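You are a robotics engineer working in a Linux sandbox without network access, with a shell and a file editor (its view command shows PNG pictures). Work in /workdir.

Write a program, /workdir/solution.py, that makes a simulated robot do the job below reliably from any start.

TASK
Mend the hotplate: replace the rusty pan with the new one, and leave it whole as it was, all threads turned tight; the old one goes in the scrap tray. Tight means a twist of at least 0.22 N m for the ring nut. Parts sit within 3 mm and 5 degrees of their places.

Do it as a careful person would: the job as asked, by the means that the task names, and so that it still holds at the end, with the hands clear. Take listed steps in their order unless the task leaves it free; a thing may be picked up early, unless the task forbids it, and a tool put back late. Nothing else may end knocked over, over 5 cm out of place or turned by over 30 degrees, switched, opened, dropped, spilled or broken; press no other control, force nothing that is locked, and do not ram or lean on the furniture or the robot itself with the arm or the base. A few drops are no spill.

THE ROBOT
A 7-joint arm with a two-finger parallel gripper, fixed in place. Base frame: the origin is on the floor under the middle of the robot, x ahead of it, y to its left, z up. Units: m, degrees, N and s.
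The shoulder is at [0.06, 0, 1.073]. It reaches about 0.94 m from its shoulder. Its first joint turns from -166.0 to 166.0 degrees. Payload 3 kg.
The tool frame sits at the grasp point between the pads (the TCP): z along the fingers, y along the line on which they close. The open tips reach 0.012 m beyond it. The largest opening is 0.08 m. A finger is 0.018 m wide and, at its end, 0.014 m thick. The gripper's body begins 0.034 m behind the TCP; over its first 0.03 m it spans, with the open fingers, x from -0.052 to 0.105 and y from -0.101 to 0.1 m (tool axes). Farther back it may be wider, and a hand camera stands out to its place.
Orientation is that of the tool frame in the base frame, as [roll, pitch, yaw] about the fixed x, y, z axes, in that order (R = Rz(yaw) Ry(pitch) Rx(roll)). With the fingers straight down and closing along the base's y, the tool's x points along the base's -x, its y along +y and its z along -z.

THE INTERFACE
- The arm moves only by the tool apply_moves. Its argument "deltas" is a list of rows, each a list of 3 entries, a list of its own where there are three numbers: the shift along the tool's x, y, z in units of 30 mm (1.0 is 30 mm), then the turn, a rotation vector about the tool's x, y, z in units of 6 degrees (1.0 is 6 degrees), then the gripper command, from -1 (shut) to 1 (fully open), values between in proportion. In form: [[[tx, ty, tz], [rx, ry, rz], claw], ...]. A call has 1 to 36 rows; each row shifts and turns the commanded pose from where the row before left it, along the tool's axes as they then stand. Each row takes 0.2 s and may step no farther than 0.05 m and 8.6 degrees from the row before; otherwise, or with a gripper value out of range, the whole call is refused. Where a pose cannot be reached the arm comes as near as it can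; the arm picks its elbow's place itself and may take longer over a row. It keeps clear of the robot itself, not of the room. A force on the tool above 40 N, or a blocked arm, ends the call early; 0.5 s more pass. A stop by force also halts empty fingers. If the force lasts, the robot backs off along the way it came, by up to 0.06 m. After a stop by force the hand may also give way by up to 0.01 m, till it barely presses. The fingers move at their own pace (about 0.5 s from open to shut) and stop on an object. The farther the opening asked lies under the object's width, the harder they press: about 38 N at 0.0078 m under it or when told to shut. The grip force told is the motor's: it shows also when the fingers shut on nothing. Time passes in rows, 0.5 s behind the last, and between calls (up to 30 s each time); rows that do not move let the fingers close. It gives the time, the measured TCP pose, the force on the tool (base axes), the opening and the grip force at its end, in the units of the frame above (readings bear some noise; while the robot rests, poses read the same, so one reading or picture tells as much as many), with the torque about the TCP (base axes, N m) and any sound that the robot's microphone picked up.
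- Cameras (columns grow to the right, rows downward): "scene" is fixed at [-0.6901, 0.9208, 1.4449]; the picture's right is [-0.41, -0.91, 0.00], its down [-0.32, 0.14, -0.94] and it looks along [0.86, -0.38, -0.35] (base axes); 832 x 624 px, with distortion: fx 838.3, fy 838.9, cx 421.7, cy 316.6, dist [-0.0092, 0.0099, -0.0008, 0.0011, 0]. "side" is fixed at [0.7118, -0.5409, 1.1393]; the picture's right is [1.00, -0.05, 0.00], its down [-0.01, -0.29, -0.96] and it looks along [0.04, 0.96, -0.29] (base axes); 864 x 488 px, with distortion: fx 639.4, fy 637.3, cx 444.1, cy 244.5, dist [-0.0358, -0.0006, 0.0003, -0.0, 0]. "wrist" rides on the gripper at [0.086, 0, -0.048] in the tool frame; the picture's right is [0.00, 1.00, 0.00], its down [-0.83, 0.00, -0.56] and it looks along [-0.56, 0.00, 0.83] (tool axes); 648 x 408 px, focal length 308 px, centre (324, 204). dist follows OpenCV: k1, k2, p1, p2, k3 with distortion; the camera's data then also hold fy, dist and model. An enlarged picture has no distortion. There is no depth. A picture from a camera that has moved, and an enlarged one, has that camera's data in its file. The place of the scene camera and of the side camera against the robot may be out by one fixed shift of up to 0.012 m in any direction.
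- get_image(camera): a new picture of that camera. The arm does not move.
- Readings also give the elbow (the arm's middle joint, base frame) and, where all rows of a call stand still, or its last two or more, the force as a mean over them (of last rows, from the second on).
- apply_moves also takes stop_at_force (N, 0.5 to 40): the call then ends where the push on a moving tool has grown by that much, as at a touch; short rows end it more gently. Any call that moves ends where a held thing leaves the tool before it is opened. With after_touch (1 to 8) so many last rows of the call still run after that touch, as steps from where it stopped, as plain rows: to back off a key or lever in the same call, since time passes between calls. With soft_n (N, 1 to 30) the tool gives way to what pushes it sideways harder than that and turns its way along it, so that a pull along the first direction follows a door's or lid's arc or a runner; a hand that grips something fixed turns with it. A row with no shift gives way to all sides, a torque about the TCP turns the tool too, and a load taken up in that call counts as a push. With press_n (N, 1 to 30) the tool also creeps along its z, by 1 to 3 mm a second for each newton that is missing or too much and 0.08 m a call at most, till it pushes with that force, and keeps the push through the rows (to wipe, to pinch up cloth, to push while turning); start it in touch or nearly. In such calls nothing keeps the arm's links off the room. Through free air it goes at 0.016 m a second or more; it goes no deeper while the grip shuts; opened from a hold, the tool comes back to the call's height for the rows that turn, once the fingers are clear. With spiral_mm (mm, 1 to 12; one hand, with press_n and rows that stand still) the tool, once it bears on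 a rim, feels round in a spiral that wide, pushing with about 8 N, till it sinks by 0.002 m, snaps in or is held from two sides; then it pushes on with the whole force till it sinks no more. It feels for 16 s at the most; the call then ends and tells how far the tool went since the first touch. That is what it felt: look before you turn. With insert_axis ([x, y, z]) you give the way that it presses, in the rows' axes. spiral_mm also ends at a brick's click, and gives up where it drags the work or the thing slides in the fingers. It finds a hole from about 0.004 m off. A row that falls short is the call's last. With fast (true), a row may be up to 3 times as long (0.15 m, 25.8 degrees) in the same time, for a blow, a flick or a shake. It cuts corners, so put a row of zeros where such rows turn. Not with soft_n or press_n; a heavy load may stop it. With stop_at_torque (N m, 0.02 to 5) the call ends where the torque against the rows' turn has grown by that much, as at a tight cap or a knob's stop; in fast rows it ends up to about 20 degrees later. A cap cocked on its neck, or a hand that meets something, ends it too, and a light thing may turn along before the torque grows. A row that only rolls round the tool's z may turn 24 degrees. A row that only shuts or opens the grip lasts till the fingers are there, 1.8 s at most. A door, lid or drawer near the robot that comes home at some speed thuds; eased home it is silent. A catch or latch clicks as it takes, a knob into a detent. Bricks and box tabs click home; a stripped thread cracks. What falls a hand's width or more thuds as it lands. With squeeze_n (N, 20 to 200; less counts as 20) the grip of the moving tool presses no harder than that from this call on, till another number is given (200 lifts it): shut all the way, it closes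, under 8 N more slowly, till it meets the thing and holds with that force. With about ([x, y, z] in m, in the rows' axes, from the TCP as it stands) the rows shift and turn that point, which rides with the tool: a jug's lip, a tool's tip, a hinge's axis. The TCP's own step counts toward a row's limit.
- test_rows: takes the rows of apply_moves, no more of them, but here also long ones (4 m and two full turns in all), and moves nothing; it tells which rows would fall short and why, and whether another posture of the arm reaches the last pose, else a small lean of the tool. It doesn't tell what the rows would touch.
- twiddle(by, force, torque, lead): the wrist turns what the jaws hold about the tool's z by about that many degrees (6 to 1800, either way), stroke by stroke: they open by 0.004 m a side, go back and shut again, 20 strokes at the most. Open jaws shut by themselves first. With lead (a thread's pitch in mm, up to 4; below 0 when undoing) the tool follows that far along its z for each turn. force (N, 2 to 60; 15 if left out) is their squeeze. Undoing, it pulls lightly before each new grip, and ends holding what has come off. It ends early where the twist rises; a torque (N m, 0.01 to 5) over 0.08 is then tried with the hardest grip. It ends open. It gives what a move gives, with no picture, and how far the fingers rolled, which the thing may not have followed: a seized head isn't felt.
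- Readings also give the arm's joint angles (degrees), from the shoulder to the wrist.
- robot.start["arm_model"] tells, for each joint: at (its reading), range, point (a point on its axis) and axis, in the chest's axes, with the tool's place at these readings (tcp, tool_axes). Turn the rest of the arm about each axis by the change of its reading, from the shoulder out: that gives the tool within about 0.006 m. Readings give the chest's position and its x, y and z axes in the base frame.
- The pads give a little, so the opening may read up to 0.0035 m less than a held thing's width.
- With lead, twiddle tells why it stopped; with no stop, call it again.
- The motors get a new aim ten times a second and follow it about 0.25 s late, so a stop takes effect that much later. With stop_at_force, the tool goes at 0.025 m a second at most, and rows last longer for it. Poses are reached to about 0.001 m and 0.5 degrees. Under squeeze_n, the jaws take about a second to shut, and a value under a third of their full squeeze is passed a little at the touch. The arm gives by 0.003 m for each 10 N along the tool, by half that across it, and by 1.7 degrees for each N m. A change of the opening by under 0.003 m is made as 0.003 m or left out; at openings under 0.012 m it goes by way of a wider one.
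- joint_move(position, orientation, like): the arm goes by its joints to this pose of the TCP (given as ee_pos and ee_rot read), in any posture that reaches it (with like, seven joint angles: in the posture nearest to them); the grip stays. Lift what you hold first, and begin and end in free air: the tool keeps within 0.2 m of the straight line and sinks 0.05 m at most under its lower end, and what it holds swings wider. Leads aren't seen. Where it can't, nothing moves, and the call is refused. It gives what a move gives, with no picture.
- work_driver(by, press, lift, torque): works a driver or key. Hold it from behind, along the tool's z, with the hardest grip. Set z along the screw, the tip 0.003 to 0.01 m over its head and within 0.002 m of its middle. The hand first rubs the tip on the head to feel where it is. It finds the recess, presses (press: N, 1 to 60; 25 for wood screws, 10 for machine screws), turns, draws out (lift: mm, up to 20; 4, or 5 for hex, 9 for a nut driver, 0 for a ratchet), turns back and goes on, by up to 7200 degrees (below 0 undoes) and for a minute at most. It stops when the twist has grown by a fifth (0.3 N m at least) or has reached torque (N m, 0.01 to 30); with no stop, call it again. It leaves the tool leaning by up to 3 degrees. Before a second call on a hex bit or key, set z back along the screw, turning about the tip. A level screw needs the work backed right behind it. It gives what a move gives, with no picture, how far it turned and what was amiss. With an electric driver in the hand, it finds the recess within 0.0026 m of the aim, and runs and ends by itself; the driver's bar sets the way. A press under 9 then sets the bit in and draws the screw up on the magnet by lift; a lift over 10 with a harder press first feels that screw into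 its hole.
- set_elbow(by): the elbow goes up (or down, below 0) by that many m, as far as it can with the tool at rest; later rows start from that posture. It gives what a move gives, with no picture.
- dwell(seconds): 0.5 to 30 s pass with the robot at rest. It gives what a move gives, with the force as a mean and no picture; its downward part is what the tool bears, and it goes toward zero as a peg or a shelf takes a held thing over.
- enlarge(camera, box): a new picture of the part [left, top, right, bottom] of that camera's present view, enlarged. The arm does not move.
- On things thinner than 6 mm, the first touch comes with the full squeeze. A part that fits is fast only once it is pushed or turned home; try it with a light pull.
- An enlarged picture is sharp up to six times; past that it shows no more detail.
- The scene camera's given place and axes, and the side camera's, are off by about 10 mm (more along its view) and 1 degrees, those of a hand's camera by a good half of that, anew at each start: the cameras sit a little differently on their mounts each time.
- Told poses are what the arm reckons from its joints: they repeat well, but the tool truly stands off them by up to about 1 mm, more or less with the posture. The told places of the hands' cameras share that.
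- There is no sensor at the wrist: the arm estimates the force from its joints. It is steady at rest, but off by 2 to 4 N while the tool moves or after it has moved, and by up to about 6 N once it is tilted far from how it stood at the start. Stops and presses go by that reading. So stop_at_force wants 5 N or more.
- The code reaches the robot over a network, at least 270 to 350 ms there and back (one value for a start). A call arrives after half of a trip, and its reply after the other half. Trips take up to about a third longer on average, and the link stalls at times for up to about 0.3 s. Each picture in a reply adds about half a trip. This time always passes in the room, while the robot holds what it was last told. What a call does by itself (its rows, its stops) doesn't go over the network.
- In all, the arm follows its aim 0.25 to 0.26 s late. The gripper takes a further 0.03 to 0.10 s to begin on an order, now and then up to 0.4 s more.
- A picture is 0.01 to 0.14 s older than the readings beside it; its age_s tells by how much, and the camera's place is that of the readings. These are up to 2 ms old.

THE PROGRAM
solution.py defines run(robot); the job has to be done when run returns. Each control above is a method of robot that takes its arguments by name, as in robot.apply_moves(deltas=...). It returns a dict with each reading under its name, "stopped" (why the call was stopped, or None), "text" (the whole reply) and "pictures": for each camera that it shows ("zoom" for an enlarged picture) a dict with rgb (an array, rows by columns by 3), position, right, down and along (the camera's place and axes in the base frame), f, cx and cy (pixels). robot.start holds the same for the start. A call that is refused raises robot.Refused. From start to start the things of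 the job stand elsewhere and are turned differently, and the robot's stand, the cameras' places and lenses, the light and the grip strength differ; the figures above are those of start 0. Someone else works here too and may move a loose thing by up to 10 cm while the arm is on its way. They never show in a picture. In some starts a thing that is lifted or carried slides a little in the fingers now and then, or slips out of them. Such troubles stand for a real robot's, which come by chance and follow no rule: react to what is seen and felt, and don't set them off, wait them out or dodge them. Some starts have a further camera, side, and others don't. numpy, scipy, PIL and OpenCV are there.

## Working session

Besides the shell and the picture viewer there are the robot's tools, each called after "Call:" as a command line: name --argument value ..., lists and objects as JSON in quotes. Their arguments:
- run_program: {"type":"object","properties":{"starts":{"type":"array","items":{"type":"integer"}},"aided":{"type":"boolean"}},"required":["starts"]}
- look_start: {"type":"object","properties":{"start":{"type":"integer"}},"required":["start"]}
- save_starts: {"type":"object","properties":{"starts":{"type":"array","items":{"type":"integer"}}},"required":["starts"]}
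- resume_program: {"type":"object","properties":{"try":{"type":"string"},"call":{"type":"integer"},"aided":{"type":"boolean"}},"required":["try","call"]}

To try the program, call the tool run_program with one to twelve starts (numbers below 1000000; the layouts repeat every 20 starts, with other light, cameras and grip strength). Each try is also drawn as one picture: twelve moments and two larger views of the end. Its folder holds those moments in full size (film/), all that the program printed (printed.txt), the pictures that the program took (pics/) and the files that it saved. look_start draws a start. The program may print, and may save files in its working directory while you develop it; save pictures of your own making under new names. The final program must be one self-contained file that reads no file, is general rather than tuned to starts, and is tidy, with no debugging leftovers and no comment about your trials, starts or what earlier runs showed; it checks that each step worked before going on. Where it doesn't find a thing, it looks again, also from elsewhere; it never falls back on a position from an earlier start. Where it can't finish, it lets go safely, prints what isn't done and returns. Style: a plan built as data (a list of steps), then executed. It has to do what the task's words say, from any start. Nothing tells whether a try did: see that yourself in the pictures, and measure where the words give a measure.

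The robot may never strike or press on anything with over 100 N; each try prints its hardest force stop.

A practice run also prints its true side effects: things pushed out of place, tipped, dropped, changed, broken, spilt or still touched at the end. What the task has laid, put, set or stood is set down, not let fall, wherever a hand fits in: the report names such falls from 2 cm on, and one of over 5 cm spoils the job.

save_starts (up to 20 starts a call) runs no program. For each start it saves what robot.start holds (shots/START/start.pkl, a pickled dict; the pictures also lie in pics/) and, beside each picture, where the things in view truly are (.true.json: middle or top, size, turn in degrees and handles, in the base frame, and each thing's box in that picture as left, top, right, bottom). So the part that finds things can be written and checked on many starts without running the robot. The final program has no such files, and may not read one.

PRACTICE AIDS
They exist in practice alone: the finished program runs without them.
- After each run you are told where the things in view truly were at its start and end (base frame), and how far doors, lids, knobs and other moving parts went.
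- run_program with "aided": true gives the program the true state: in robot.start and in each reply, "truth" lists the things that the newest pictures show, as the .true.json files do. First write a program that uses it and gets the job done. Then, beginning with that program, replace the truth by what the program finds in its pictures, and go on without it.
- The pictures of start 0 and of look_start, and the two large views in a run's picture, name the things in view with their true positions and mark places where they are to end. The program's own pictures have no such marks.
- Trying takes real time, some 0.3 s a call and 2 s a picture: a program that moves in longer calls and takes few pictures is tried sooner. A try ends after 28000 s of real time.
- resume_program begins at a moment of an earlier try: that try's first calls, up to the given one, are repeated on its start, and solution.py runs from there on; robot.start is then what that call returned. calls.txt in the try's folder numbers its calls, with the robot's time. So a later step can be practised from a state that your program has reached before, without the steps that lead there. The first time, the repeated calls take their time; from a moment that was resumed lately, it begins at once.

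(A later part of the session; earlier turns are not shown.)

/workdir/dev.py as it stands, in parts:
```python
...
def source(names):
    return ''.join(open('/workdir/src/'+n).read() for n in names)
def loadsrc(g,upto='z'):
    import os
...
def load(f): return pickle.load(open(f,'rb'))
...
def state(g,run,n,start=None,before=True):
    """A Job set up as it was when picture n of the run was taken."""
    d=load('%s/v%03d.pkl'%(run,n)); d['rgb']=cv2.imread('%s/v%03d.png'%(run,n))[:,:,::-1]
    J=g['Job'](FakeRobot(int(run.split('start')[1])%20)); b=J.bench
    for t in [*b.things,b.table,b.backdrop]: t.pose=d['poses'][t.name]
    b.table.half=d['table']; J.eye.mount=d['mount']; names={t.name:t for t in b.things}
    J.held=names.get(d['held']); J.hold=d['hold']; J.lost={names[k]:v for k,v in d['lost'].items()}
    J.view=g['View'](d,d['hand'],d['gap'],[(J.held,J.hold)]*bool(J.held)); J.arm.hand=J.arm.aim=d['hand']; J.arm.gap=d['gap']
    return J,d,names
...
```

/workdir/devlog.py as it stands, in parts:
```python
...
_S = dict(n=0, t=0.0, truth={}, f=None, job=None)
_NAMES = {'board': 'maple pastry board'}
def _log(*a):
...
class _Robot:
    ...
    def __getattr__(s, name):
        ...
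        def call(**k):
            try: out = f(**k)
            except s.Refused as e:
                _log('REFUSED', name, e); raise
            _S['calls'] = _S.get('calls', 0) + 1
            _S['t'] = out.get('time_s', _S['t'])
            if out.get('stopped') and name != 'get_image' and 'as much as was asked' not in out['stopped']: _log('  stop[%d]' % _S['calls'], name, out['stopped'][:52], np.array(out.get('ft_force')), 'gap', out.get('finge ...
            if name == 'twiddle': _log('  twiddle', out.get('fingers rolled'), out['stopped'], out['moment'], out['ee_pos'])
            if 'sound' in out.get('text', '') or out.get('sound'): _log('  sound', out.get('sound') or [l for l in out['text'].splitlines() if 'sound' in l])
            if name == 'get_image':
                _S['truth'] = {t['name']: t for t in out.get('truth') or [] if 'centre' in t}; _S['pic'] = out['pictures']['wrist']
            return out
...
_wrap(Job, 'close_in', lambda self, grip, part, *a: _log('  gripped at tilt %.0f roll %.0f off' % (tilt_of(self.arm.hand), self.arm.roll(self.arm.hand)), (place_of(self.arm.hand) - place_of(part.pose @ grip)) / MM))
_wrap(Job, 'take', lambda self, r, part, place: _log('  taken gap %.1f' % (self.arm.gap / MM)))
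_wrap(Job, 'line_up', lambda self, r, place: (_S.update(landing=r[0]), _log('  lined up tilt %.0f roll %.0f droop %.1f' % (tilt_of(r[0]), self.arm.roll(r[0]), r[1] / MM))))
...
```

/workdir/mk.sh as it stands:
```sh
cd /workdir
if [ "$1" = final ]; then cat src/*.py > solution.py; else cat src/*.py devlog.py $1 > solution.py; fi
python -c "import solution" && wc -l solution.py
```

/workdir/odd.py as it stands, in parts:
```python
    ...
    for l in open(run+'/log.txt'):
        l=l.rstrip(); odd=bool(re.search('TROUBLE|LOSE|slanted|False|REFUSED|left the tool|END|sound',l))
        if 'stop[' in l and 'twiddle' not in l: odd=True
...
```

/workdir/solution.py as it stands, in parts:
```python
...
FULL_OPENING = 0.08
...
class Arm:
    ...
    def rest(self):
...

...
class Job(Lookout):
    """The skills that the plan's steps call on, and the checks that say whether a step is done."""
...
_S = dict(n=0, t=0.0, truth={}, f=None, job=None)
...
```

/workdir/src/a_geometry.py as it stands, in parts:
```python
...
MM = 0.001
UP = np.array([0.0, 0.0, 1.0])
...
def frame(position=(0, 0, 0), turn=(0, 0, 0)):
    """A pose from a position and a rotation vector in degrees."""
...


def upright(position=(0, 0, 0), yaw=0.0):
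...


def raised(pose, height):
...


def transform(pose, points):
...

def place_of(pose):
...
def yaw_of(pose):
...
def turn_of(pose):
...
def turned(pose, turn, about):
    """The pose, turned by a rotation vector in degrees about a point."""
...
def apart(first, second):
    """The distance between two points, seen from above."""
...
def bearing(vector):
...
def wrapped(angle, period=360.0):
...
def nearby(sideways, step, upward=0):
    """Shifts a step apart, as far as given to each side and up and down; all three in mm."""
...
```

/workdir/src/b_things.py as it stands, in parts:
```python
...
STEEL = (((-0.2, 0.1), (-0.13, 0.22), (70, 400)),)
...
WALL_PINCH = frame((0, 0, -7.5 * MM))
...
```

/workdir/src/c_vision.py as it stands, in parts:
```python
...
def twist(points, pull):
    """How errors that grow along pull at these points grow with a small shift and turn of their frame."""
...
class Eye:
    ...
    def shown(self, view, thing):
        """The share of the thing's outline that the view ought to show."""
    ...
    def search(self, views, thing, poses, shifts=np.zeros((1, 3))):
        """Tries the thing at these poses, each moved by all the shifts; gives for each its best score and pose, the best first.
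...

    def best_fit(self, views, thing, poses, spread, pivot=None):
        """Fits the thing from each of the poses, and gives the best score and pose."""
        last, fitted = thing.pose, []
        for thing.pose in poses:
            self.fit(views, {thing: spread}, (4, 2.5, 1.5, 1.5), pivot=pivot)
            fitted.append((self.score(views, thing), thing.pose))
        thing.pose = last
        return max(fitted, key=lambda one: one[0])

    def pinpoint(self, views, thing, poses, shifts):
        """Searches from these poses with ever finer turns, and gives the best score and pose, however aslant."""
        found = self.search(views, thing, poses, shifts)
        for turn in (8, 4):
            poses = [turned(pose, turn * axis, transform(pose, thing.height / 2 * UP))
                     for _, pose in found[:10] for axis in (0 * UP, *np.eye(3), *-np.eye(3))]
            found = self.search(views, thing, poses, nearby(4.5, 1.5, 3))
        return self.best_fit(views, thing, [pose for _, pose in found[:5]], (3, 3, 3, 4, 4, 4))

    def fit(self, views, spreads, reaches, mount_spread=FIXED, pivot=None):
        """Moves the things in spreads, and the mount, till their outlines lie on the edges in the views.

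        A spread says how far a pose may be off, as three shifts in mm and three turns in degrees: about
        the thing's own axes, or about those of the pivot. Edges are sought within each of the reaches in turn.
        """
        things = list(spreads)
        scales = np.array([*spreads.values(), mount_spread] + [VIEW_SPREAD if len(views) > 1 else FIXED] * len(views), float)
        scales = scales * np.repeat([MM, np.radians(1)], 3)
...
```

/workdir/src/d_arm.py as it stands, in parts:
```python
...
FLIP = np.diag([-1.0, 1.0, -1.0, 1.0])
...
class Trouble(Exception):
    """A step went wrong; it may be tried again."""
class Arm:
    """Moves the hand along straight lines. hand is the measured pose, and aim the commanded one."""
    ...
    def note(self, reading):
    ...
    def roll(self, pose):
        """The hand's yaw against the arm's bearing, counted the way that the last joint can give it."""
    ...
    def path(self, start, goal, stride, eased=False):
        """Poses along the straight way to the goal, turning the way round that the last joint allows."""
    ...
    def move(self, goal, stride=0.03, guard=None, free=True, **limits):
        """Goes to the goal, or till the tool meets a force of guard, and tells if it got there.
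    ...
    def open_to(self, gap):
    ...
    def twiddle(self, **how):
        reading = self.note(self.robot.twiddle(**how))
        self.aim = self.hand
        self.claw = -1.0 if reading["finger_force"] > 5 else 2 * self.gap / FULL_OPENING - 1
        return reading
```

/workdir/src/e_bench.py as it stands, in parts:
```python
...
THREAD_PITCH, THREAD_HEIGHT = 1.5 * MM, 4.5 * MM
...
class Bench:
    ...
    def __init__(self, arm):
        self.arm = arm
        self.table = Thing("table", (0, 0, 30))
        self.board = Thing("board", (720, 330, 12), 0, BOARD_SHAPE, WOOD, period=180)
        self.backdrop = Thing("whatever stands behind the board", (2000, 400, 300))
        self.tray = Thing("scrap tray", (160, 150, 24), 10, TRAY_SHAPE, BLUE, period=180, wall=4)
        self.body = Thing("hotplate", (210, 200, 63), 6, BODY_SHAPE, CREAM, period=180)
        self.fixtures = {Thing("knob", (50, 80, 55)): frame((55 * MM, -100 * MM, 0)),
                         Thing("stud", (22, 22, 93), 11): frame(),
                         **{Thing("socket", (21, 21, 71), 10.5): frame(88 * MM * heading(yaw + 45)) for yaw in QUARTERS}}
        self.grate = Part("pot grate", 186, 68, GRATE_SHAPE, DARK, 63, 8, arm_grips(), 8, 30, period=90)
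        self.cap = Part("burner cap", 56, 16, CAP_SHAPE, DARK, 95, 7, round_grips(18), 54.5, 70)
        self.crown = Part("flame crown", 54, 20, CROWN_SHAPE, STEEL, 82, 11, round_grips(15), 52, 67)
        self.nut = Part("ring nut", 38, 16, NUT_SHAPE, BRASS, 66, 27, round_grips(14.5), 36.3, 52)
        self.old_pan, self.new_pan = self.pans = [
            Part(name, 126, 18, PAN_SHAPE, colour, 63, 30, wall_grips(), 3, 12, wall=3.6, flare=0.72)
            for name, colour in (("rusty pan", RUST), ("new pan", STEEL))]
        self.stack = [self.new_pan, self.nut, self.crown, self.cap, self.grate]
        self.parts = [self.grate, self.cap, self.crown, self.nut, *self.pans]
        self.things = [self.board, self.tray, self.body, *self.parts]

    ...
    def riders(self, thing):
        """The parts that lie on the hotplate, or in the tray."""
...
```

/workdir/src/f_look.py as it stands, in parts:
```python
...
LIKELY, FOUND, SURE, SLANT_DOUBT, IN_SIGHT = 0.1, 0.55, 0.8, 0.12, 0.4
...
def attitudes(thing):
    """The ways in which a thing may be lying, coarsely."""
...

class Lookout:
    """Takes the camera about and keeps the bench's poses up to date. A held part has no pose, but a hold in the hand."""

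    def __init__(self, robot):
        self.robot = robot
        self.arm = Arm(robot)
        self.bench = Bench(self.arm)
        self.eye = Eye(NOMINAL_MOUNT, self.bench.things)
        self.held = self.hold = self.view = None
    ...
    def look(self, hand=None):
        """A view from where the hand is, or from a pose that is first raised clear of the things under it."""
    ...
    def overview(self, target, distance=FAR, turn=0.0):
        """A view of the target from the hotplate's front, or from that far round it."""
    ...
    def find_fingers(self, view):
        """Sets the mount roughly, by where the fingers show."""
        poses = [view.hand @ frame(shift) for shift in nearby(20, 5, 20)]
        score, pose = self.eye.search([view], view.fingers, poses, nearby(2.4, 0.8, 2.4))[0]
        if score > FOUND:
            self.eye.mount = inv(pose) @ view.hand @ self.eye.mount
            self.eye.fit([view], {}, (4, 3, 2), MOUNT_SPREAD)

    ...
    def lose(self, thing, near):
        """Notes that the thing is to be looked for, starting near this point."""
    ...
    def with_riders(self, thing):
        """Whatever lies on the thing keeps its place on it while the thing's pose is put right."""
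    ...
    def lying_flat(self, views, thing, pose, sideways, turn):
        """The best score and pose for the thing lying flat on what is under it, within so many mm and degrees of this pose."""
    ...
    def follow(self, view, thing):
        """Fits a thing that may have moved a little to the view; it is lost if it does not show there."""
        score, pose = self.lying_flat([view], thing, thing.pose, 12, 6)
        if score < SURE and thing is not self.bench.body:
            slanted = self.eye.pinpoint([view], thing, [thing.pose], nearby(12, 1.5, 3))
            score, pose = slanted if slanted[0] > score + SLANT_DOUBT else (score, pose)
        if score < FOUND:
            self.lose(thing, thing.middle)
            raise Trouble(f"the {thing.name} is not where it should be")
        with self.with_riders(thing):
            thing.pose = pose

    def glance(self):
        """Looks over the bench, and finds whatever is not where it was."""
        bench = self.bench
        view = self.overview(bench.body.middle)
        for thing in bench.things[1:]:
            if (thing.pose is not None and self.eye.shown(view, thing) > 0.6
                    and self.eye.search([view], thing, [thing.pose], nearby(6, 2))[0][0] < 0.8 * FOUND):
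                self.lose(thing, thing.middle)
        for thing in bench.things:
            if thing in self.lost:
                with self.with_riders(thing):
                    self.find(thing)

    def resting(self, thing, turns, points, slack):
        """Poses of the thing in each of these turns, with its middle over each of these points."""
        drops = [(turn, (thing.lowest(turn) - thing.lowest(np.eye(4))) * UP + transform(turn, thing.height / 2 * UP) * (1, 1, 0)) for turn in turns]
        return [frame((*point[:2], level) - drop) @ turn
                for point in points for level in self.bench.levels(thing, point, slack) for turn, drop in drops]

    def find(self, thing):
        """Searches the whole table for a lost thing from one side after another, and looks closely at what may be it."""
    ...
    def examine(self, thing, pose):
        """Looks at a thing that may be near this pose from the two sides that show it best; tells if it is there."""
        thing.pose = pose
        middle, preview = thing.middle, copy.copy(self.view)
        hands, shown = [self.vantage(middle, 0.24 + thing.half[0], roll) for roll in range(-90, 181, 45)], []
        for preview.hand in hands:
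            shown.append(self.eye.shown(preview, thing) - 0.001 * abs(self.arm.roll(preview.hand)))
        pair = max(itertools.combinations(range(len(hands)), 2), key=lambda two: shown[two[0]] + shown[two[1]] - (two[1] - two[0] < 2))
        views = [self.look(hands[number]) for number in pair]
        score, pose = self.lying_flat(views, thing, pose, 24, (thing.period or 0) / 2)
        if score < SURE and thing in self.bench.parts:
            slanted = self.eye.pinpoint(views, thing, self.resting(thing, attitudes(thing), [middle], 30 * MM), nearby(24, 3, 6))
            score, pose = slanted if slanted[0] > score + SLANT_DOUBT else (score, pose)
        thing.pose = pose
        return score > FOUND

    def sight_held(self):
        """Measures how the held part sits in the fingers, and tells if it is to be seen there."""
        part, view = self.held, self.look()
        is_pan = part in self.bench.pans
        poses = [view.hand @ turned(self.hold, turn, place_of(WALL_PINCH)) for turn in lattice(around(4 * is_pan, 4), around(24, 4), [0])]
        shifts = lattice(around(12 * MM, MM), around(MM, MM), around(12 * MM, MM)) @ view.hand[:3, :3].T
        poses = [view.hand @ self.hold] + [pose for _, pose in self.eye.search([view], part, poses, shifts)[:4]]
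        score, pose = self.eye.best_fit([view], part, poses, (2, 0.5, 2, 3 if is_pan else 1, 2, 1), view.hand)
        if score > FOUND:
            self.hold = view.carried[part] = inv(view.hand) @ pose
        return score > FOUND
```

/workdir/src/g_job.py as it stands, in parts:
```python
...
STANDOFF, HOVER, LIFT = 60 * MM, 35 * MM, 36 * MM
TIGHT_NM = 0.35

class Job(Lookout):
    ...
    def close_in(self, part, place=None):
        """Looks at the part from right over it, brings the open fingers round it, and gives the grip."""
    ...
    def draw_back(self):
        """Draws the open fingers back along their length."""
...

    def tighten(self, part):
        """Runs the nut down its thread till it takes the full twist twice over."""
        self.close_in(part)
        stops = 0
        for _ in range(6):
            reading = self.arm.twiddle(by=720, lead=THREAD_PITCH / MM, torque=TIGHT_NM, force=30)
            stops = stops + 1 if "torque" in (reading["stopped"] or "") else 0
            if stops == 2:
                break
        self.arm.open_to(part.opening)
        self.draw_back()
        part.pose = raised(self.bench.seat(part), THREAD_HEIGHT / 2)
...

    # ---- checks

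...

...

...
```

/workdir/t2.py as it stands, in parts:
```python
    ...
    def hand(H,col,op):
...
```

View /tmp/b.png

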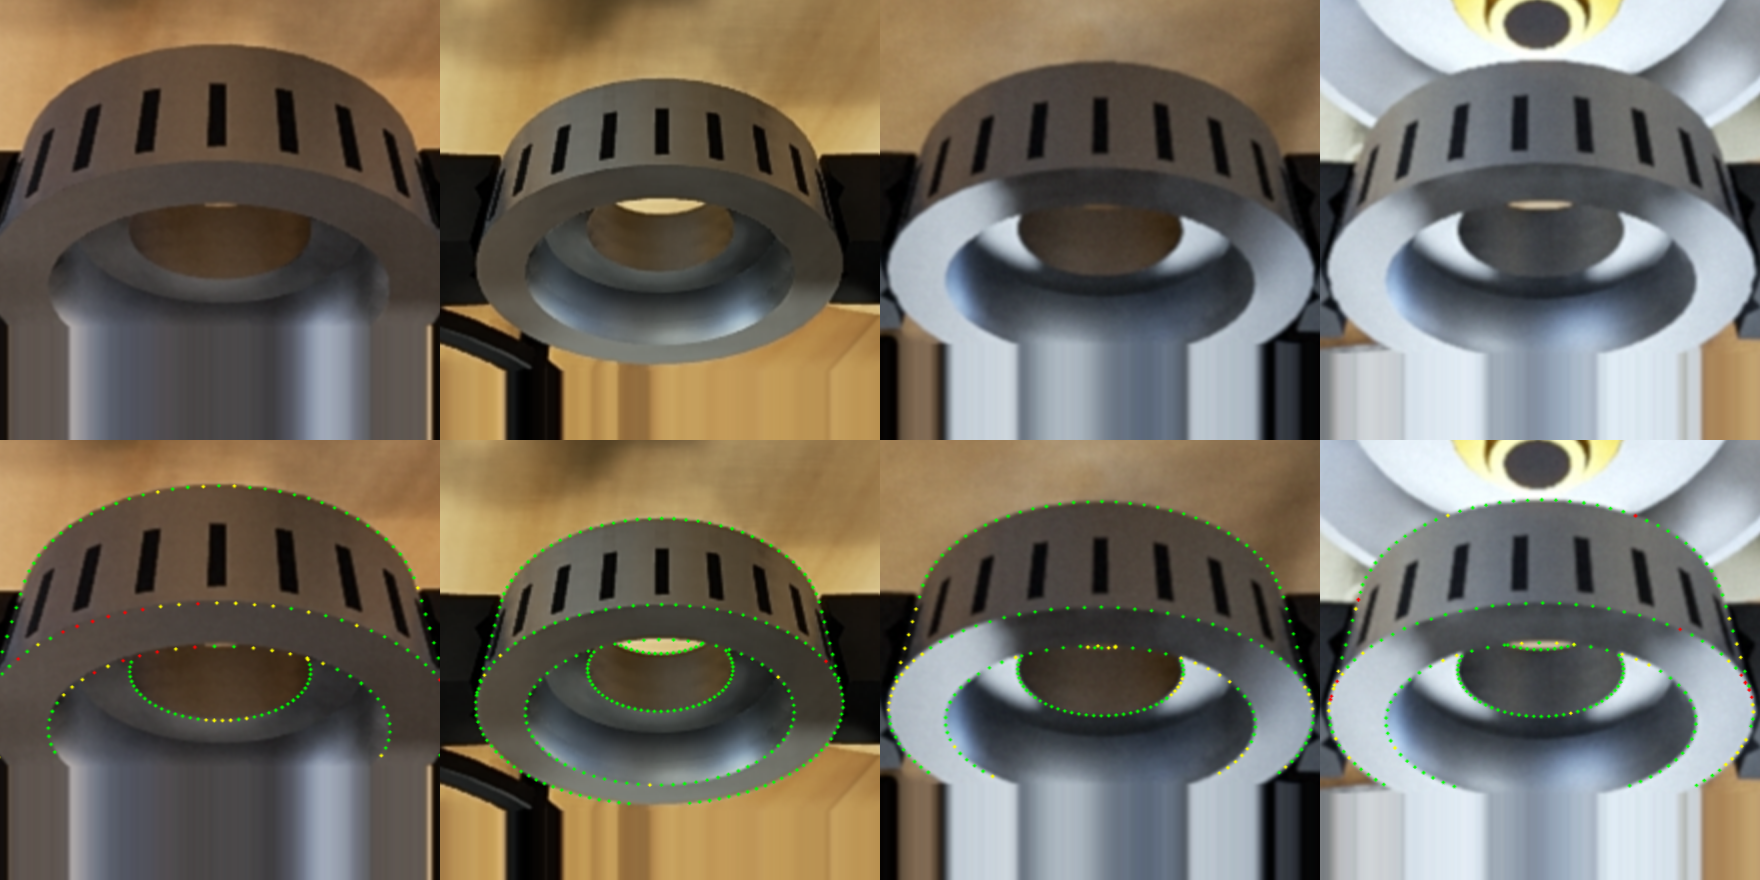

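View /tmp/a.png

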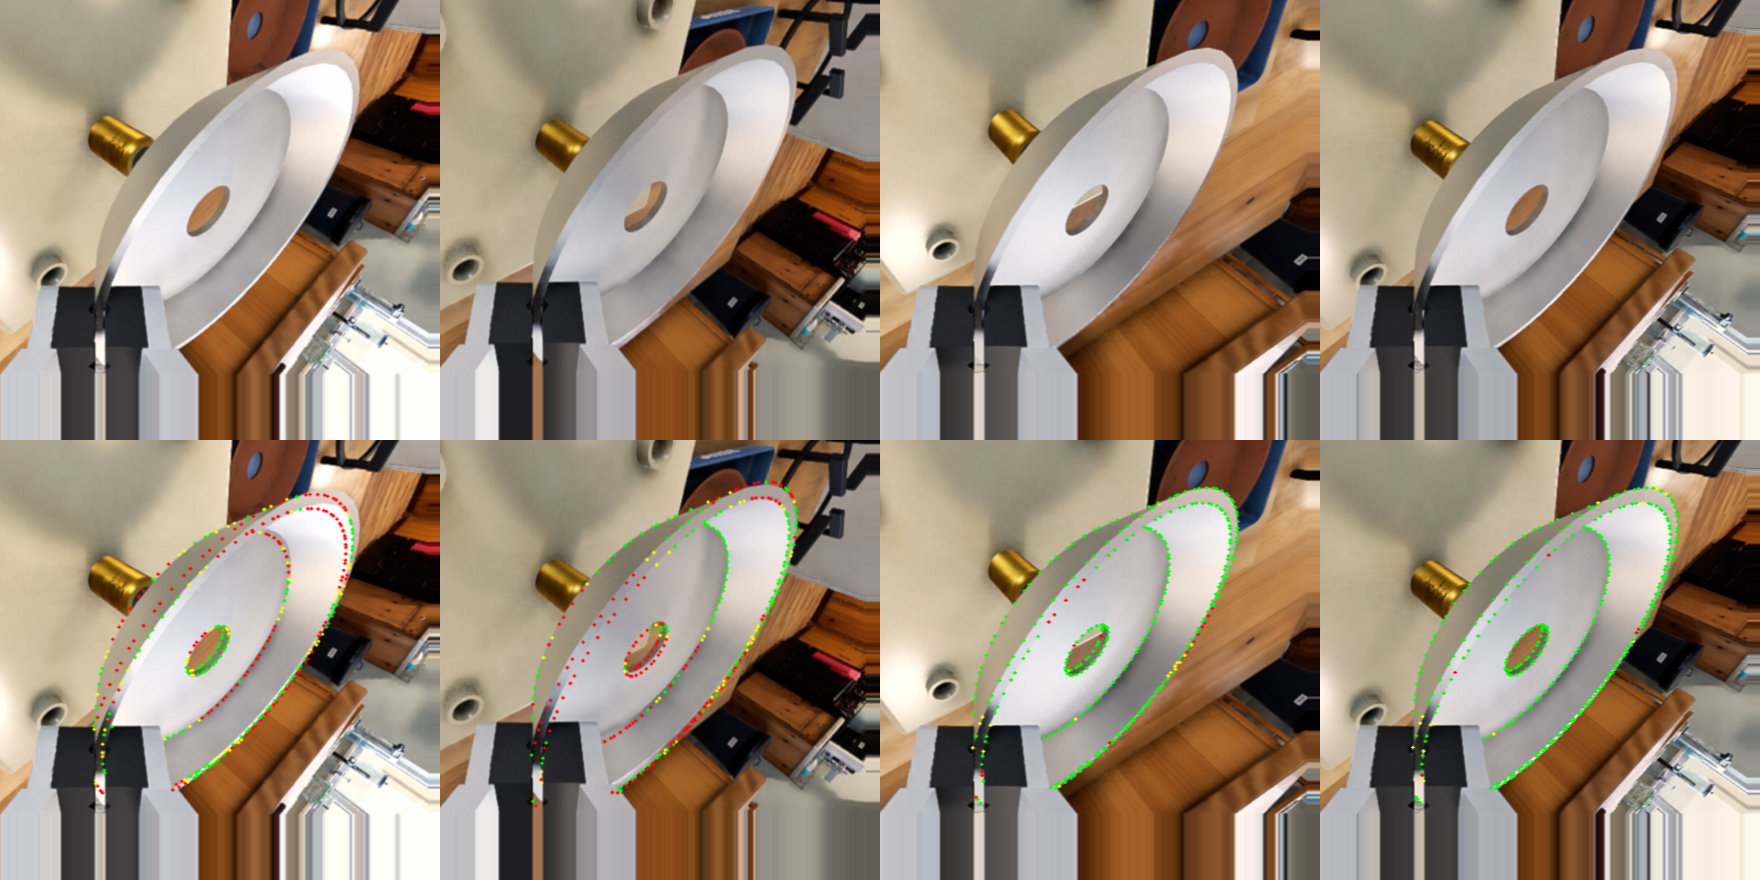

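```bash
cd /workdir; cat > ed.py <<'E'
def sub(p,old,new):
    s=open(p).read(); assert s.count(old)==1,(p,old,s.count(old)); open(p,'w').write(s.replace(old,new))
def between(p,a,b,new):
    s=open(p).read(); i=s.index(a); j=s.index(b,i) if b else len(s); open(p,'w').write(s[:i]+new+s[j:])
A,S,T,V,D,B,L,G=['/workdir/src/'+n+'.py' for n in 'a_geometry b_shapes b_things c_vision d_arm e_bench f_look g_job'.split()]
E
python - <<'E'
from ed import *
sub(T,"CREAM = ","DULL_STEEL = (*STEEL, ((-0.2, 0.26), (-0.28, 0.22), (40, 120)))\nCREAM = ")
sub(B,"CROWN_SHAPE, STEEL,","CROWN_SHAPE, DULL_STEEL,")
between(V,"    def best_fit(","    def fit(",'''    def best_fit(self, views, thing, poses, spread, pivot=None):
        """Fits the thing from each of the poses, boldly and warily, and gives the best score and pose."""
        last, fitted = thing.pose, []
        for thing.pose, reaches in itertools.product(poses, ((9, 6, 4, 2.5, 1.5), (3, 2, 1.5))):
            self.fit(views, {thing: spread}, reaches, pivot=pivot)
            fitted.append((self.score(views, thing), thing.pose))
        thing.pose = last
        return max(fitted, key=lambda one: one[0])

    def narrow(self, views, thing, poses, shifts, turns, step):
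        """Searches from these poses, then round the best finds with ever finer turns; gives the few best poses."""
        found = self.search(views, thing, poses, shifts)
        for turn in turns:
            poses = [turned(pose, turn * axis, transform(pose, thing.height / 2 * UP))
                     for _, pose in found[:10] for axis in (0 * UP, *np.eye(3), *-np.eye(3))]
            found = self.search(views, thing, poses, nearby(3 * step, step, 2 * step))
        return [pose for _, pose in found[:4]]

    def pinpoint(self, views, thing, poses, shifts):
        """The best score and pose, however aslant, that a search from these poses leads to."""
        return self.best_fit(views, thing, self.narrow(views, thing, poses, shifts, (8, 4), 1.5), (3, 3, 3, 4, 4, 4))

''')
between(L,"        poses = [view.hand @ self.hold] +","        if score > FOUND:\n            self.hold",'''        poses = [view.hand @ self.hold, *self.eye.narrow([view], part, poses, shifts, (3, 1.5) * is_pan, 0.7)]
        score, pose = self.eye.best_fit([view], part, poses, (2, 2, 2, 3, 2, 3) if is_pan else (2, 0.5, 2, 1, 2, 1), view.hand)
''')
between(L,"    def glance(self","    def resting(",'''    def glance(self):
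        """Finds what is lost, and looks over the bench for anything else that is not where it was; large things first, which may hide others."""
        bench, eye = self.bench, self.eye
        for _ in bench.things:
            for thing in list(self.lost):
                with self.with_riders(thing):
                    self.find(thing)
            view = self.overview(bench.body.middle)
            missing = [thing for thing in bench.things[1:] if thing.pose is not None and eye.shown(view, thing) > 0.6
                       and eye.search([view], thing, [thing.pose], nearby(6, 2))[0][0] < 0.8 * FOUND]
            if not missing:
                return
            thing = max(missing, key=lambda thing: thing.half[0])
            self.lose(thing, thing.middle)

''')
sub(L,'''        if score < SURE and thing in self.bench.parts:
            slanted = self.eye.pinpoint(views, thing, self.resting(thing, attitudes(thing), [middle], 30 * MM), nearby(24, 3, 6))
            score, pose = slanted if slanted[0] > score + SLANT_DOUBT else (score, pose)
''','''        poses = self.resting(thing, attitudes(thing), [middle], 30 * MM)
        if score < SURE and poses:
            score, pose = likelier((score, pose), self.eye.pinpoint(views, thing, poses, nearby(24, 3, 6)))
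''')
sub(L,'''            slanted = self.eye.pinpoint([view], thing, [thing.pose], nearby(12, 1.5, 3))
            score, pose = slanted if slanted[0] > score + SLANT_DOUBT else (score, pose)
''','''            score, pose = likelier((score, pose), self.eye.pinpoint([view], thing, [thing.pose], nearby(12, 1.5, 3)))
''')
sub(L,"class Lookout:",'''def likelier(flat, slanted):
    """Of two scores with their poses; a free slant fits anything a little better, so its score counts for less."""
    return flat if flat[0] > slanted[0] - SLANT_DOUBT else (slanted[0] - SLANT_DOUBT, slanted[1])


class Lookout:''')
E
cat > t11.py <<'E'
from dev import *
loadsrc(globals())
np.set_printoptions(precision=1,suppress=True,linewidth=200)
import re
rng=np.random.default_rng(1)
for run in sorted(sum((glob.glob('/workdir/runs/%s*'%a) for a in sys.argv[2:]),[])):
  for line in open(run+'/log.txt'):
    m=re.search(r'v(\d+) held ([a-z ]+?)( True| False)',line.strip())
    if not m or not re.search(sys.argv[1],m[2]): continue
    res=[]; t0=time.time()
    for k in range(3):
        J,d,N=state(globals(),run,int(m[1])); t=N[m[2]]; J.look=lambda hand=None:J.view
        if k: J.hold=frame(MM*rng.uniform(-1,1,3)*[6,0.3,6])@turned(J.hold,rng.uniform(-1,1,3)*[3*('pan' in m[2]),10,2*('pan' in m[2])],place_of(WALL_PINCH))
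        ok=J.sight_held(); t.pose=J.view.hand@J.hold; res.append((J.eye.score([J.view],t),t.pose))
    best=max(res,key=lambda r:r[0]); tr=d['truth'].get(t.name); t.pose=best[1]
    errs=np.array([norm(place_of(p)-place_of(best[1]))/MM for s,p in res]); tl=np.array([np.degrees(norm(p[:3,2]-best[1][:3,2])) for s,p in res])
    if errs.max()>0.7 or best[0]<0.8 or tl.max()>1.5: print(run[-11:],m[1],m[2],np.array([s for s,_ in res])*100,errs,tl,tr and (t.middle-tr['centre'])/MM,'%.1fs'%((time.time()-t0)/3))
E
export OMP_NUM_THREADS=1 OPENBLAS_NUM_THREADS=1; (python t11.py pan 022 023 > /tmp/o1 2>&1 &  python t11.py 'nut|crown|cap|grate' 022 023 > /tmp/o2 2>&1; wait); cat /tmp/o1 /tmp/o2
```

```text
/022_start0 60 ring nut [95.  95.1 94.9] [0.8 0.  0.4] [0.4 0.  0.2] [-0.   0.5 -0.2] 0.5s
/023_start1 22 burner cap [ 8.5 55.5 10.9] [12.5  0.  11.5] [26.   0.  29.2] [ 3.8 -3.6 21.1] 0.5s
/023_start1 32 ring nut [93.2 93.2 93.3] [0.2 0.9 0. ] [0.2 0.7 0. ] [-0.1 -0.5 -0.1] 0.6s
023_start13 56 burner cap [78.1 78.6 78.6] [0.3 0.1 0. ] [0.2 0.1 0. ] [-0.3 -0.9 -0.5] 0.5s
```

```bash
cd /workdir; python - <<'E'
from dev import *
loadsrc(globals())
np.set_printoptions(precision=1,suppress=True,linewidth=200)
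last=None
for f in sorted(glob.glob('runs/023_start12/v*.pkl')):
    d=load(f); t=d['truth'].get('hotplate')
    if t and (last is None or t['centre']!=last): print(f[-8:],d['call'],t['centre'],t['yaw']); last=t['centre']
E
grep -E "STEP|gripped|lined|let go|twiddle|examine|TROUB" runs/023_start12/log.txt | cut -c1-130 | sed -n 12,60p
```

```text
v001.pkl 5 [0.722, 0.45, 0.793] -38.0
v030.pkl 187 [0.721, 0.45, 0.793] -38.0
v052.pkl 314 [0.716, 0.447, 0.793] -38.0
v060.pkl 410 [0.714, 0.447, 0.793] -40.0
 207.2   gripped at tilt 0 roll 3 off [-0.2  0.4  0.4]
 222.0   lined up tilt 0 roll 164 droop 0.0
 227.0   let go, off [ 0.9 -0.8  0.3]
 242.9 STEP[123] set_aside ring nut
 256.6   gripped at tilt 0 roll 3 off [ 0.1 -0.1 -0.3]
 429.0   lined up tilt 1 roll -37 droop 0.0
 434.1   let go, off [0.4 0.4 0.2]
 446.6 STEP[199] scrap rusty pan
 460.2   gripped at tilt 31 roll 29 off [-0.2  0.6  0.1]
 474.5   lined up tilt 22 roll 38 droop 22.2
 481.3   let go, off [-0.7  0.8 -0.3]
 495.1 STEP[227] fit new pan
 507.7   gripped at tilt 22 roll 102 off [-0.2 -0.1  0.1]
 517.8   lined up tilt 34 roll 29 droop 0.0
 524.4   let go, off [0.1 0.6 0.4]
 536.5 STEP[251] fit ring nut
 548.6   gripped at tilt 0 roll -37 off [ 0.6  0.3 -0. ]
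 551.6   let go, off [-221.9   29.6  -41.7]
 555.9 TROUBLE in take the ring nut did not come up with the fingers
 581.5   v46 examine ring nut True flat 0.95 at [442.7 506.6 754.9] tilt 0.0 ERR [-0.3 -0.4 -0.1] cpu 0
 581.5 STEP[276] fit ring nut
 591.8   gripped at tilt 0 roll -38 off [-0.1  0.5  0.2]
 602.1   lined up tilt 0 roll 3 droop 0.0
 608.2   let go, off [ 0.3  0.2 -0.2]
 620.4 STEP[300] tighten ring nut
 632.0   gripped at tilt 0 roll 3 off [-0.5 -0.7 -0. ]
 683.8   twiddle 720.0 None [-0.17, 0.05, 0.14] [0.7164, 0.4489, 0.8299]
 723.6   stop[308] twiddle the twist at the wrist rose to the torque asked for [0.4 0.8 2.3] gap 0.0561
 723.6   twiddle 398.0 the twist at the wrist rose to the torque asked for [-0.2, 0.19, 0.08] [0.7167, 0.4482, 0.8277]
 736.8   stop[309] twiddle the twist at the wrist rose to the torque asked for [0.1 0.5 1.5] gap 0.057
 736.8   twiddle 0.0 the twist at the wrist rose to the torque asked for [-0.22, 0.06, 0.08] [0.7165, 0.4483, 0.8277]
 749.1 STEP[318] fit ring nut
 760.9   gripped at tilt 0 roll 3 off [ 0.1 -0.6 -0.1]
 936.6   lined up tilt 0 roll 3 droop 0.0
 942.9   let go, off [ 0.1  0.1 -0.2]
 954.9 STEP[396] tighten ring nut
 966.2   gripped at tilt 0 roll 3 off [ 0.1 -0.1 -0.4]
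1018.4   twiddle 720.0 None [-0.29, 0.04, -0.01] [0.7132, 0.4465, 0.8301]
1067.7   stop[404] twiddle the twist at the wrist rose to the torque asked for [-0.9  1.7  0. ] gap 0.0561
1067.7   twiddle 429.0 the twist at the wrist rose to the torque asked for [-0.32, 0.02, 0.0] [0.7154, 0.4465, 0.8276]
1104.4   stop[405] twiddle the twist at the wrist rose to the torque asked for [-1.  -0.3 -1.7] gap 0.0565
1104.4   twiddle 202.0 the twist at the wrist rose to the torque asked for [-0.05, 0.0, -0.02] [0.7155, 0.4482, 0.8282]
1116.7 STEP[414] fit flame crown
1132.2   gripped at tilt 0 roll 165 off [-0.3 -0.3  0.2]
1147.2   lined up tilt 0 roll 1 droop 0.0
1153.1   let go, off [0.2 0.3 0.2]
1165.1 STEP[438] fit burner cap
1177.9   gripped at tilt 0 roll 4 off [-0.1 -1.  -0.3]
1188.4   lined up tilt 0 roll -44 droop 0.0
```

```bash
cd /workdir; sed -n '1,3p;297,303p' runs/023_start12/calls.txt | cut -c1-120; cat > mkres.py <<'E'
# usage: mkres.py run n [extra.py]  -> builds solution.py that starts from the state at picture n
import sys,pickle,base64,subprocess,glob
run=glob.glob('/workdir/runs/'+sys.argv[1].replace('_','_start'))[0]; d=pickle.load(open('%s/v%03d.pkl'%(run,int(sys.argv[2])),'rb')); d.pop('truth')
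open('/tmp/resume.py','w').write('''
import base64
_D=_pickle.loads(base64.b64decode(%r))
_init=Job.__init__
def _init2(J,robot):
    _init(J,robot); b=J.bench; d=_D
    for t in [*b.things,b.table,b.backdrop]: t.pose=d['poses'][t.name]
    b.table.half=d['table']; J.eye.mount=d['mount']; names={t.name:t for t in b.things}
    J.held=names.get(d['held']); J.hold=d['hold']; J.lost={names[k]:v for k,v in d['lost'].items()}; J.tightened=d['tight']
    J.arm.rest(); J.arm.aim=J.arm.hand; J.arm.claw=-1.0 if J.held else 2*J.arm.gap/FULL_OPENING-1; _S['calls']=d['call']+1
Job.__init__=_init2
'''%base64.b64encode(pickle.dumps(d))+(open(sys.argv[3]).read() if sys.argv[3:] else ''))
subprocess.run(['sh','/workdir/mk.sh','/tmp/resume.py']); print('resume',run.split('/')[-1],'call',d['call'])
E
grep -B2 "tighten ring nut" runs/023_start8/log.txt | cut -c1-80;  grep -B1 "set_aside ring nut" runs/023_start8/log.txt | cut -c1-80; python - <<'E'
import pickle
d=pickle.load(open('/workdir/shots/8/start.pkl','rb')); print({k:(v if not isinstance(v,dict) else list(v)) for k,v in d.items() if k!='text'})
E
```

```text
1 1.3 s dwell
2 2.3 s apply_moves
3 5.7 s apply_moves
297 615.7 s dwell
298 619.1 s apply_moves
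299 620.4 s dwell
300 620.7 s get_image
301 622.3 s apply_moves
302 625.9 s apply_moves
303 627.2 s dwell
 590.3   v47 follow ring nut score 0.89 shown 0.80 at [564.8 282.5 825.9] tilt 0
 597.2   v48 glance tray 0.98/1.00 hotplate 0.93/0.97 grate 0.68/1.00 cap 0.97/1
 597.2 STEP[289] tighten ring nut
 241.4   v28 glance tray 0.97/1.00 hotplate 0.91/0.97 grate 0.61/1.00 cap 0.97/1
 241.4 STEP[125] set_aside ring nut
{'stopped': None, 'time_s': 0.0, 'ee_pos': [0.4191, 0.3208, 1.073], 'ee_rot': [180.0, 0.0, 180.0], 'ft_force': [0.0, 0.0, 0.0], 'moment': [0.0, 0.0, 0.0], 'finger_gap': 0.08, 'finger_force': 0.0, 'joint angles': [41.1, -11.2, 0.6, 131.0, 0.1, 60.3, 41.7], 'elbow': [0.0741, 0.0131, 1.399], 'chest position': [-0.0, 0.0, 1.0729], 'chest axes': [[1.0, 0.0, 0.0], [0.0, 1.0, 0.0], [0.0, 0.0, 1.0]], 'pictures': ['scene', 'wrist', 'side'], 'arm_model': ['at', 'range', 'point', 'axis', 'slides', 'tcp', 'tool_axes']}
```

```bash
cd /workdir; cat > /tmp/exp.py <<'E'
def run(robot):
    robot=_Robot(robot); J=Job(robot); arm=J.arm; nut=J.bench.nut
    J.close_in(nut)
    axis,yaw=place_of(arm.aim),arm.bearing(arm.aim)
    def mz():
        r=robot.dwell(seconds=0.5); arm.note(r); return r['moment'][2]
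    def creep(step,n,until):
        out=[]; m0=mz(); y0=yaw_of(arm.hand)
        for k in range(n):
            arm.move(arm.aim@upright(yaw=step),free=False); m=mz()-m0; out.append('%.0f:%.2f'%(wrapped(yaw_of(arm.hand)-y0),m))
            if abs(m)>until: break
        print('m0',m0,' '.join(out))
    for s in range(7):
        begin,end=(upright(axis-min((s+done)*THREAD_PITCH/2,THREAD_HEIGHT)*UP,yaw+roll) for done,roll in ((0,135),(1,-45)))
        arm.move(begin,free=False); arm.open_to(0); m=mz()
        ok=arm.move(end,free=False,stop_at_torque=0.2)
        print(s,ok,'roll %.0f'%arm.roll(arm.hand),m,mz())
        if not ok: break
        arm.open_to(nut.opening)
    def regrip():
        arm.open_to(nut.opening); arm.move(upright(axis-THREAD_HEIGHT*UP,yaw+45),free=False); arm.open_to(0)
    regrip(); print('undo'); creep(1,14,1)
    regrip(); arm.open_to(nut.opening)
    for k in range(2):
        r=arm.twiddle(by=720,lead=1.5,torque=0.35,force=30); print(r['stopped'],r['fingers rolled'])
    regrip(); print('undo'); creep(1.5,30,1)
    regrip(); print('do up'); creep(-2,45,0.5)
    arm.open_to(nut.opening); J.draw_back()
E
python mkres.py 023_8 48 /tmp/exp.py
```

```text
1496 solution.py
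resume 023_start8 call 289
```

Call:
resume_program --try "023_start8" --call 289 --aided true

```text
start 8: the program ran to its end; ended at 946 s after 187 calls; force stops 0; side effects: none; picture: runs/024_start8/film.png
truly, at the start (base frame, m): hotplate middle [0.566, 0.281, 0.793], turned -50.0 degrees; new pan middle [0.791, 0.206, 0.756], turned 138.0 degrees; flame crown middle [0.567, 0.282, 0.839], turned -50.0 degrees; burner cap middle [0.567, 0.282, 0.85], turned -50.0 degrees; pot grate middle [0.567, 0.282, 0.844], turned -50.0 degrees; ring nut middle [0.567, 0.282, 0.821], turned -50.0 degrees; rusty pan middle [0.567, 0.282, 0.819], turned -50.0 degrees; scrap tray top [0.45, 0.469, 0.751], turned -47.0 degrees; scrap tray middle [0.45, 0.469, 0.759], turned -47.0 degrees; maple pastry board middle [0.608, 0.315, 0.741], turned -47.0 degrees
truly, at the end (base frame, m): hotplate middle [0.564, 0.282, 0.793], turned -50.0 degrees; new pan middle [0.565, 0.283, 0.819], turned 166.0 degrees; flame crown middle [0.703, 0.051, 0.757], turned -105.0 degrees; burner cap middle [0.663, 0.118, 0.755], turned 60.0 degrees; pot grate middle [0.292, 0.647, 0.769], turned 46.0 degrees; ring nut middle [0.565, 0.282, 0.821], turned -80.0 degrees; rusty pan middle [0.45, 0.469, 0.76], turned -1.0 degrees; maple pastry board middle [0.608, 0.316, 0.741], turned -47.0 degrees; scrap tray middle [0.45, 0.469, 0.759], turned -47.0 degrees; green cutting board middle [0.668, 0.371, 0.59], turned -45.0 degrees
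0 False roll 121 -0.06 0.15
undo
m0 0.03 1:-0.02 2:-0.08 3:-0.06 4:-0.11 5:-0.06 6:-0.11 7:-0.07 8:-0.10 9:-0.03 10:-0.10 11:-0.08 12:-0.07 13:0.08 14:-0.14
None 720.0
the twist at the wrist rose to the torque asked for 496.0
undo
m0 -0.13 1:0.02 3:-0.12 4:-0.20 6:-0.25 8:-0.19 9:0.08 11:-0.02 12:0.11 14:0.04 15:0.17 17:0.22 18:0.05 20:0.14 21:0.10 23:0.15 24:0.24 26:0.00 27:0.12 29:0.04 30:-0.01 32:0.00 34:0.02 35:0.09 36:0.26 38:0.27 40:0.18 41:0.01 43:0.02 44:0.11 46:0.19
do up
m0 -0.04 -2:-0.03 -4:0.01 -6:0.05 -8:0.06 -10:-0.04 -12:0.02 -14:-0.06 -16:0.03 -18:0.04 -20:-0.02 -22:0.06 -24:-0.15 -26:0.04 -28:-0.07 -30:0.13 -32:-0.03 -34:0.11 -36:0.28 -38:0.13 -39:0.18 -42:0.27 -44:0.25 -46:-0.09 -48:-0.06 -50:-0.02 -52:-0.04 -54:0.00 -55:0.13 -57:0.26 -60:0.34 -61:0.42 -63:0.38 -65:0.55
```

```bash
cd /workdir; grep -n "twiddle" runs/024_start8/calls.txt; cat > /tmp/exp.py <<'E'
def run(robot):
    robot=_Robot(robot); J=Job(robot); arm=J.arm; nut=J.bench.nut
    J.close_in(nut)
    axis,yaw=place_of(arm.aim),arm.bearing(arm.aim)
    def tr():
        robot.get_image(camera='wrist'); T=_S['truth']; return [T[n]['yaw'] if n in T else None for n in ('ring nut','new pan','hotplate')]
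    def regrip():
        arm.open_to(nut.opening); arm.move(upright(axis-THREAD_HEIGHT*UP,yaw+45),free=False); arm.open_to(0)
    print(tr())
    for k in range(2):
        r=arm.twiddle(by=720,lead=1.5,torque=0.35,force=30); print(r['stopped'],r['fingers rolled'],tr())
    print(r['text'])
    for tq in (0.1,0.22,0.22,0.35,0.35,0.35,0.5,0.5,0.7,1.0):
        regrip(); arm.move(arm.aim@upright(yaw=50),free=False); arm.open_to(nut.opening); a=tr()
        out=[]
        for k in range(2):
            r=arm.twiddle(by=100 if k==0 else 25,lead=1.5,torque=tq,force=30); out+=[(r['stopped'] or '')[-20:],r['fingers rolled'],tr()]
        print(tq,a,*out)
    arm.open_to(nut.opening); J.draw_back()
E
python mkres.py 023_8 48 /tmp/exp.py
```

```text
338:338 715.1 s twiddle
339:339 773.2 s twiddle
1487 solution.py
resume 023_start8 call 289
```

Call:
resume_program --try "023_start8" --call 289 --aided true

```text
start 8: the program ran to its end; ended at 1067 s after 115 calls; force stops 0; side effects: none; picture: runs/025_start8/film.png
truly, at the start (base frame, m): hotplate middle [0.566, 0.281, 0.793], turned -50.0 degrees; new pan middle [0.791, 0.206, 0.756], turned 138.0 degrees; flame crown middle [0.567, 0.282, 0.839], turned -50.0 degrees; burner cap middle [0.567, 0.282, 0.85], turned -50.0 degrees; pot grate middle [0.567, 0.282, 0.844], turned -50.0 degrees; ring nut middle [0.567, 0.282, 0.821], turned -50.0 degrees; rusty pan middle [0.567, 0.282, 0.819], turned -50.0 degrees; scrap tray top [0.45, 0.469, 0.751], turned -47.0 degrees; scrap tray middle [0.45, 0.469, 0.759], turned -47.0 degrees; maple pastry board middle [0.608, 0.315, 0.741], turned -47.0 degrees
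truly, at the end (base frame, m): hotplate middle [0.562, 0.28, 0.793], turned -50.0 degrees; new pan middle [0.564, 0.281, 0.819], turned 162.0 degrees; flame crown middle [0.703, 0.051, 0.757], turned -105.0 degrees; burner cap middle [0.664, 0.118, 0.755], turned 60.0 degrees; pot grate middle [0.292, 0.647, 0.769], turned 46.0 degrees; ring nut middle [0.563, 0.28, 0.821], turned -23.0 degrees; rusty pan middle [0.45, 0.469, 0.76], turned -1.0 degrees; maple pastry board middle [0.608, 0.316, 0.741], turned -47.0 degrees; scrap tray middle [0.451, 0.469, 0.759], turned -47.0 degrees; green cutting board middle [0.668, 0.371, 0.59], turned -45.0 degrees
[-4.0, 162.0, -50.0]
None 720.0 [-5.0, 162.0, -50.0]
the twist at the wrist rose to the torque asked for 364.0 [-26.0, 162.0, -50.0]
time_s: 701.7
ee_pos: [0.5643, 0.2828, 0.8294]
ee_rot: [179.2, -0.5, -116.7]
ft_force: [-1.2, 1.7, 0.5]
mean force: [-1.3, 1.79, 0.47]
moment: [-0.27, 0.05, -0.01]
finger_gap: 0.0555
finger_force: 0.0
joint angles: [19.6, 27.4, 9.5, 120.3, -7.2, 33.7, -29.2]
elbow: [0.261, 0.0859, 1.316]
chest position: [-0.0, 0.0, 1.0729]
chest axes: [[1.0, 0.0, 0.0], [0.0, 1.0, 0.0], [0.0, 0.0, 1.0]]
fingers rolled: 364.0
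strokes: 5
stopped: the twist at the wrist rose to the torque asked for
0.1 [-25.0, 162.0, -49.0] the torque asked for 0.0 [-25.0, 162.0, -49.0] the torque asked for 0.0 [-25.0, 162.0, -49.0]
0.22 [-25.0, 162.0, -49.0] the torque asked for 0.0 [-25.0, 162.0, -49.0] the torque asked for 0.0 [-25.0, 162.0, -49.0]
0.22 [-24.0, 163.0, -49.0] the torque asked for 0.0 [-25.0, 163.0, -49.0] the torque asked for 0.0 [-25.0, 163.0, -49.0]
0.35 [-24.0, 163.0, -49.0]  100.0 [-25.0, 163.0, -49.0] the torque asked for 14.0 [-25.0, 163.0, -49.0]
0.35 [4.0, 163.0, -49.0] the torque asked for 11.0 [-17.0, 163.0, -49.0] the torque asked for 1.0 [-20.0, 163.0, -49.0]
0.35 [33.0, 163.0, -49.0] the torque asked for 48.0 [-17.0, 163.0, -49.0] the torque asked for 1.0 [-19.0, 163.0, -49.0]
0.5 [33.0, 163.0, -49.0] the torque asked for 55.0 [-20.0, 163.0, -49.0]  25.0 [-21.0, 163.0, -49.0]
0.5 [33.0, 163.0, -49.0]  100.0 [-21.0, 163.0, -49.0]  25.0 [-21.0, 163.0, -49.0]
0.7 [33.0, 163.0, -49.0]  100.0 [-22.0, 162.0, -49.0]  25.0 [-22.0, 162.0, -49.0]
1.0 [5.0, 162.0, -49.0]  100.0 [-23.0, 162.0, -50.0]  25.0 [-23.0, 162.0, -50.0]
```

```bash
cd /workdir; grep -c sound runs/025_start8/log.txt; python - <<'E'
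from ed import *
between(G,"    def tighten(","    # ---- checks",'''    def twist(self, by, torque):
        """Turns the nut on by so many degrees, and tells if the twist rose to the torque before that."""
        return "torque" in (self.arm.twiddle(by=by, lead=THREAD_PITCH / MM, torque=torque, force=30)["stopped"] or "")

    def tighten(self, part):
        """Runs the nut down its thread, and proves it with short twists: as hard a one as the fingers can give without slipping."""
        self.close_in(part)
        for _ in range(2):
            if self.twist(720, TWISTS_NM[0]):
                break
        self.tightened = any(self.twist(45, torque) for torque in TWISTS_NM)
        self.arm.open_to(part.opening)
        self.draw_back()
        self.follow(self.look(), part)

''')
sub(G,"TIGHT_NM = 0.35","TWISTS_NM = (0.35, 0.35, 0.3, 0.26)")
sub(L,'''        score, pose = self.lying_flat([view], thing, thing.pose, 12, 6)
''','''        for carrier in (self.bench.body, self.bench.tray):
            if thing in self.bench.riders(carrier) and self.eye.shown(view, carrier) > IN_SIGHT:
                self.follow(view, carrier)
        score, pose = self.lying_flat([view], thing, thing.pose, 12, 6)
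''')
sub(D,'''        self.claw = -1.0 if reading["finger_force"] > 5 else 2 * self.gap / FULL_OPENING - 1
''','')
sub('devlog.py',"_log('  taken gap %.1f' % (self.arm.gap / MM))","_log('  taken gap %.1f force %s' % (self.arm.gap / MM, _S['ff']))")
sub('devlog.py',"            _S['t'] = out","            _S['ff'] = out.get('finger_force')\n            _S['t'] = out")
sub('devlog.py',"if 'sound' in out.get('text', '') or out.get('sound'): _log('  sound', out.get('sound') or [l for l in out['text'].splitlines() if 'sound' in l])","for k in out:\n                if k not in _KEYS: _log('  sound?', k, out[k])")
sub('devlog.py',"_NAMES = ","_KEYS = set('stopped,time_s,ee_pos,ee_rot,ft_force,moment,finger_gap,finger_force,joint angles,elbow,chest position,chest axes,pictures,text,truth,mean force,fingers rolled,strokes'.split(','))\n_NAMES = ")
E
cat > drops.py <<'E'

# deliberate drops, practice only
_DROP_P, _DROP_PARTS = 0.5, None
_rng = None
_take = Job.take
def _take2(self, part, place):
    global _rng
    if _rng is None: _rng = np.random.default_rng(int(abs(self.robot.start['ee_pos'][1]) * 1e5) + 7)
    _S['drop'] = None
    _take(self, part, place)
    _S['ndrop'] = _S.get('ndrop', {})
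    if _rng.random() < _DROP_P and (not _DROP_PARTS or part.name in _DROP_PARTS) and _S['ndrop'].get(part.name, 0) < 2:
        _S['drop'] = _rng.uniform(0.05, 0.95); _S['ndrop'][part.name] = _S['ndrop'].get(part.name, 0) + 1
Job.take = _take2
_go = Arm.go
def _go2(self, goal, stride=0.03):
    if _S.get('drop') is not None and self.claw < -0.99 and apart(place_of(goal), place_of(self.hand)) > 0.05:
        poses = [pose @ FLIP for pose in self.path(self.hand, goal, stride, True)]
        steps = [inv(a) @ b for a, b in zip(poses, poses[1:])][:30]
        k = int(_S['drop'] * len(steps)); _S['drop'] = None; claw = min(2 * (self.gap + 0.02) / FULL_OPENING - 1, 1)
        rows = [[list(place_of(s) / 0.03), list(turn_of(s) / 6), -1.0 if n < k else claw] for n, s in enumerate(steps[:k + 3])]
        self.note(self.robot.apply_moves(deltas=rows)); _log('  DROPPED at', place_of(self.hand) / MM)
        self.rest(); self.move(raised(self.hand, 0.03)); self.open_to(0)
        raise Trouble('dropped on purpose')
    _go(self, goal, stride)
Arm.go = _go2
E
./mk.sh drops.py; sed -i 's/TROUBLE|LOSE/TROUBLE|DROPPED|examine|LOSE/' odd.py
```

```text
0
1488 solution.py
```

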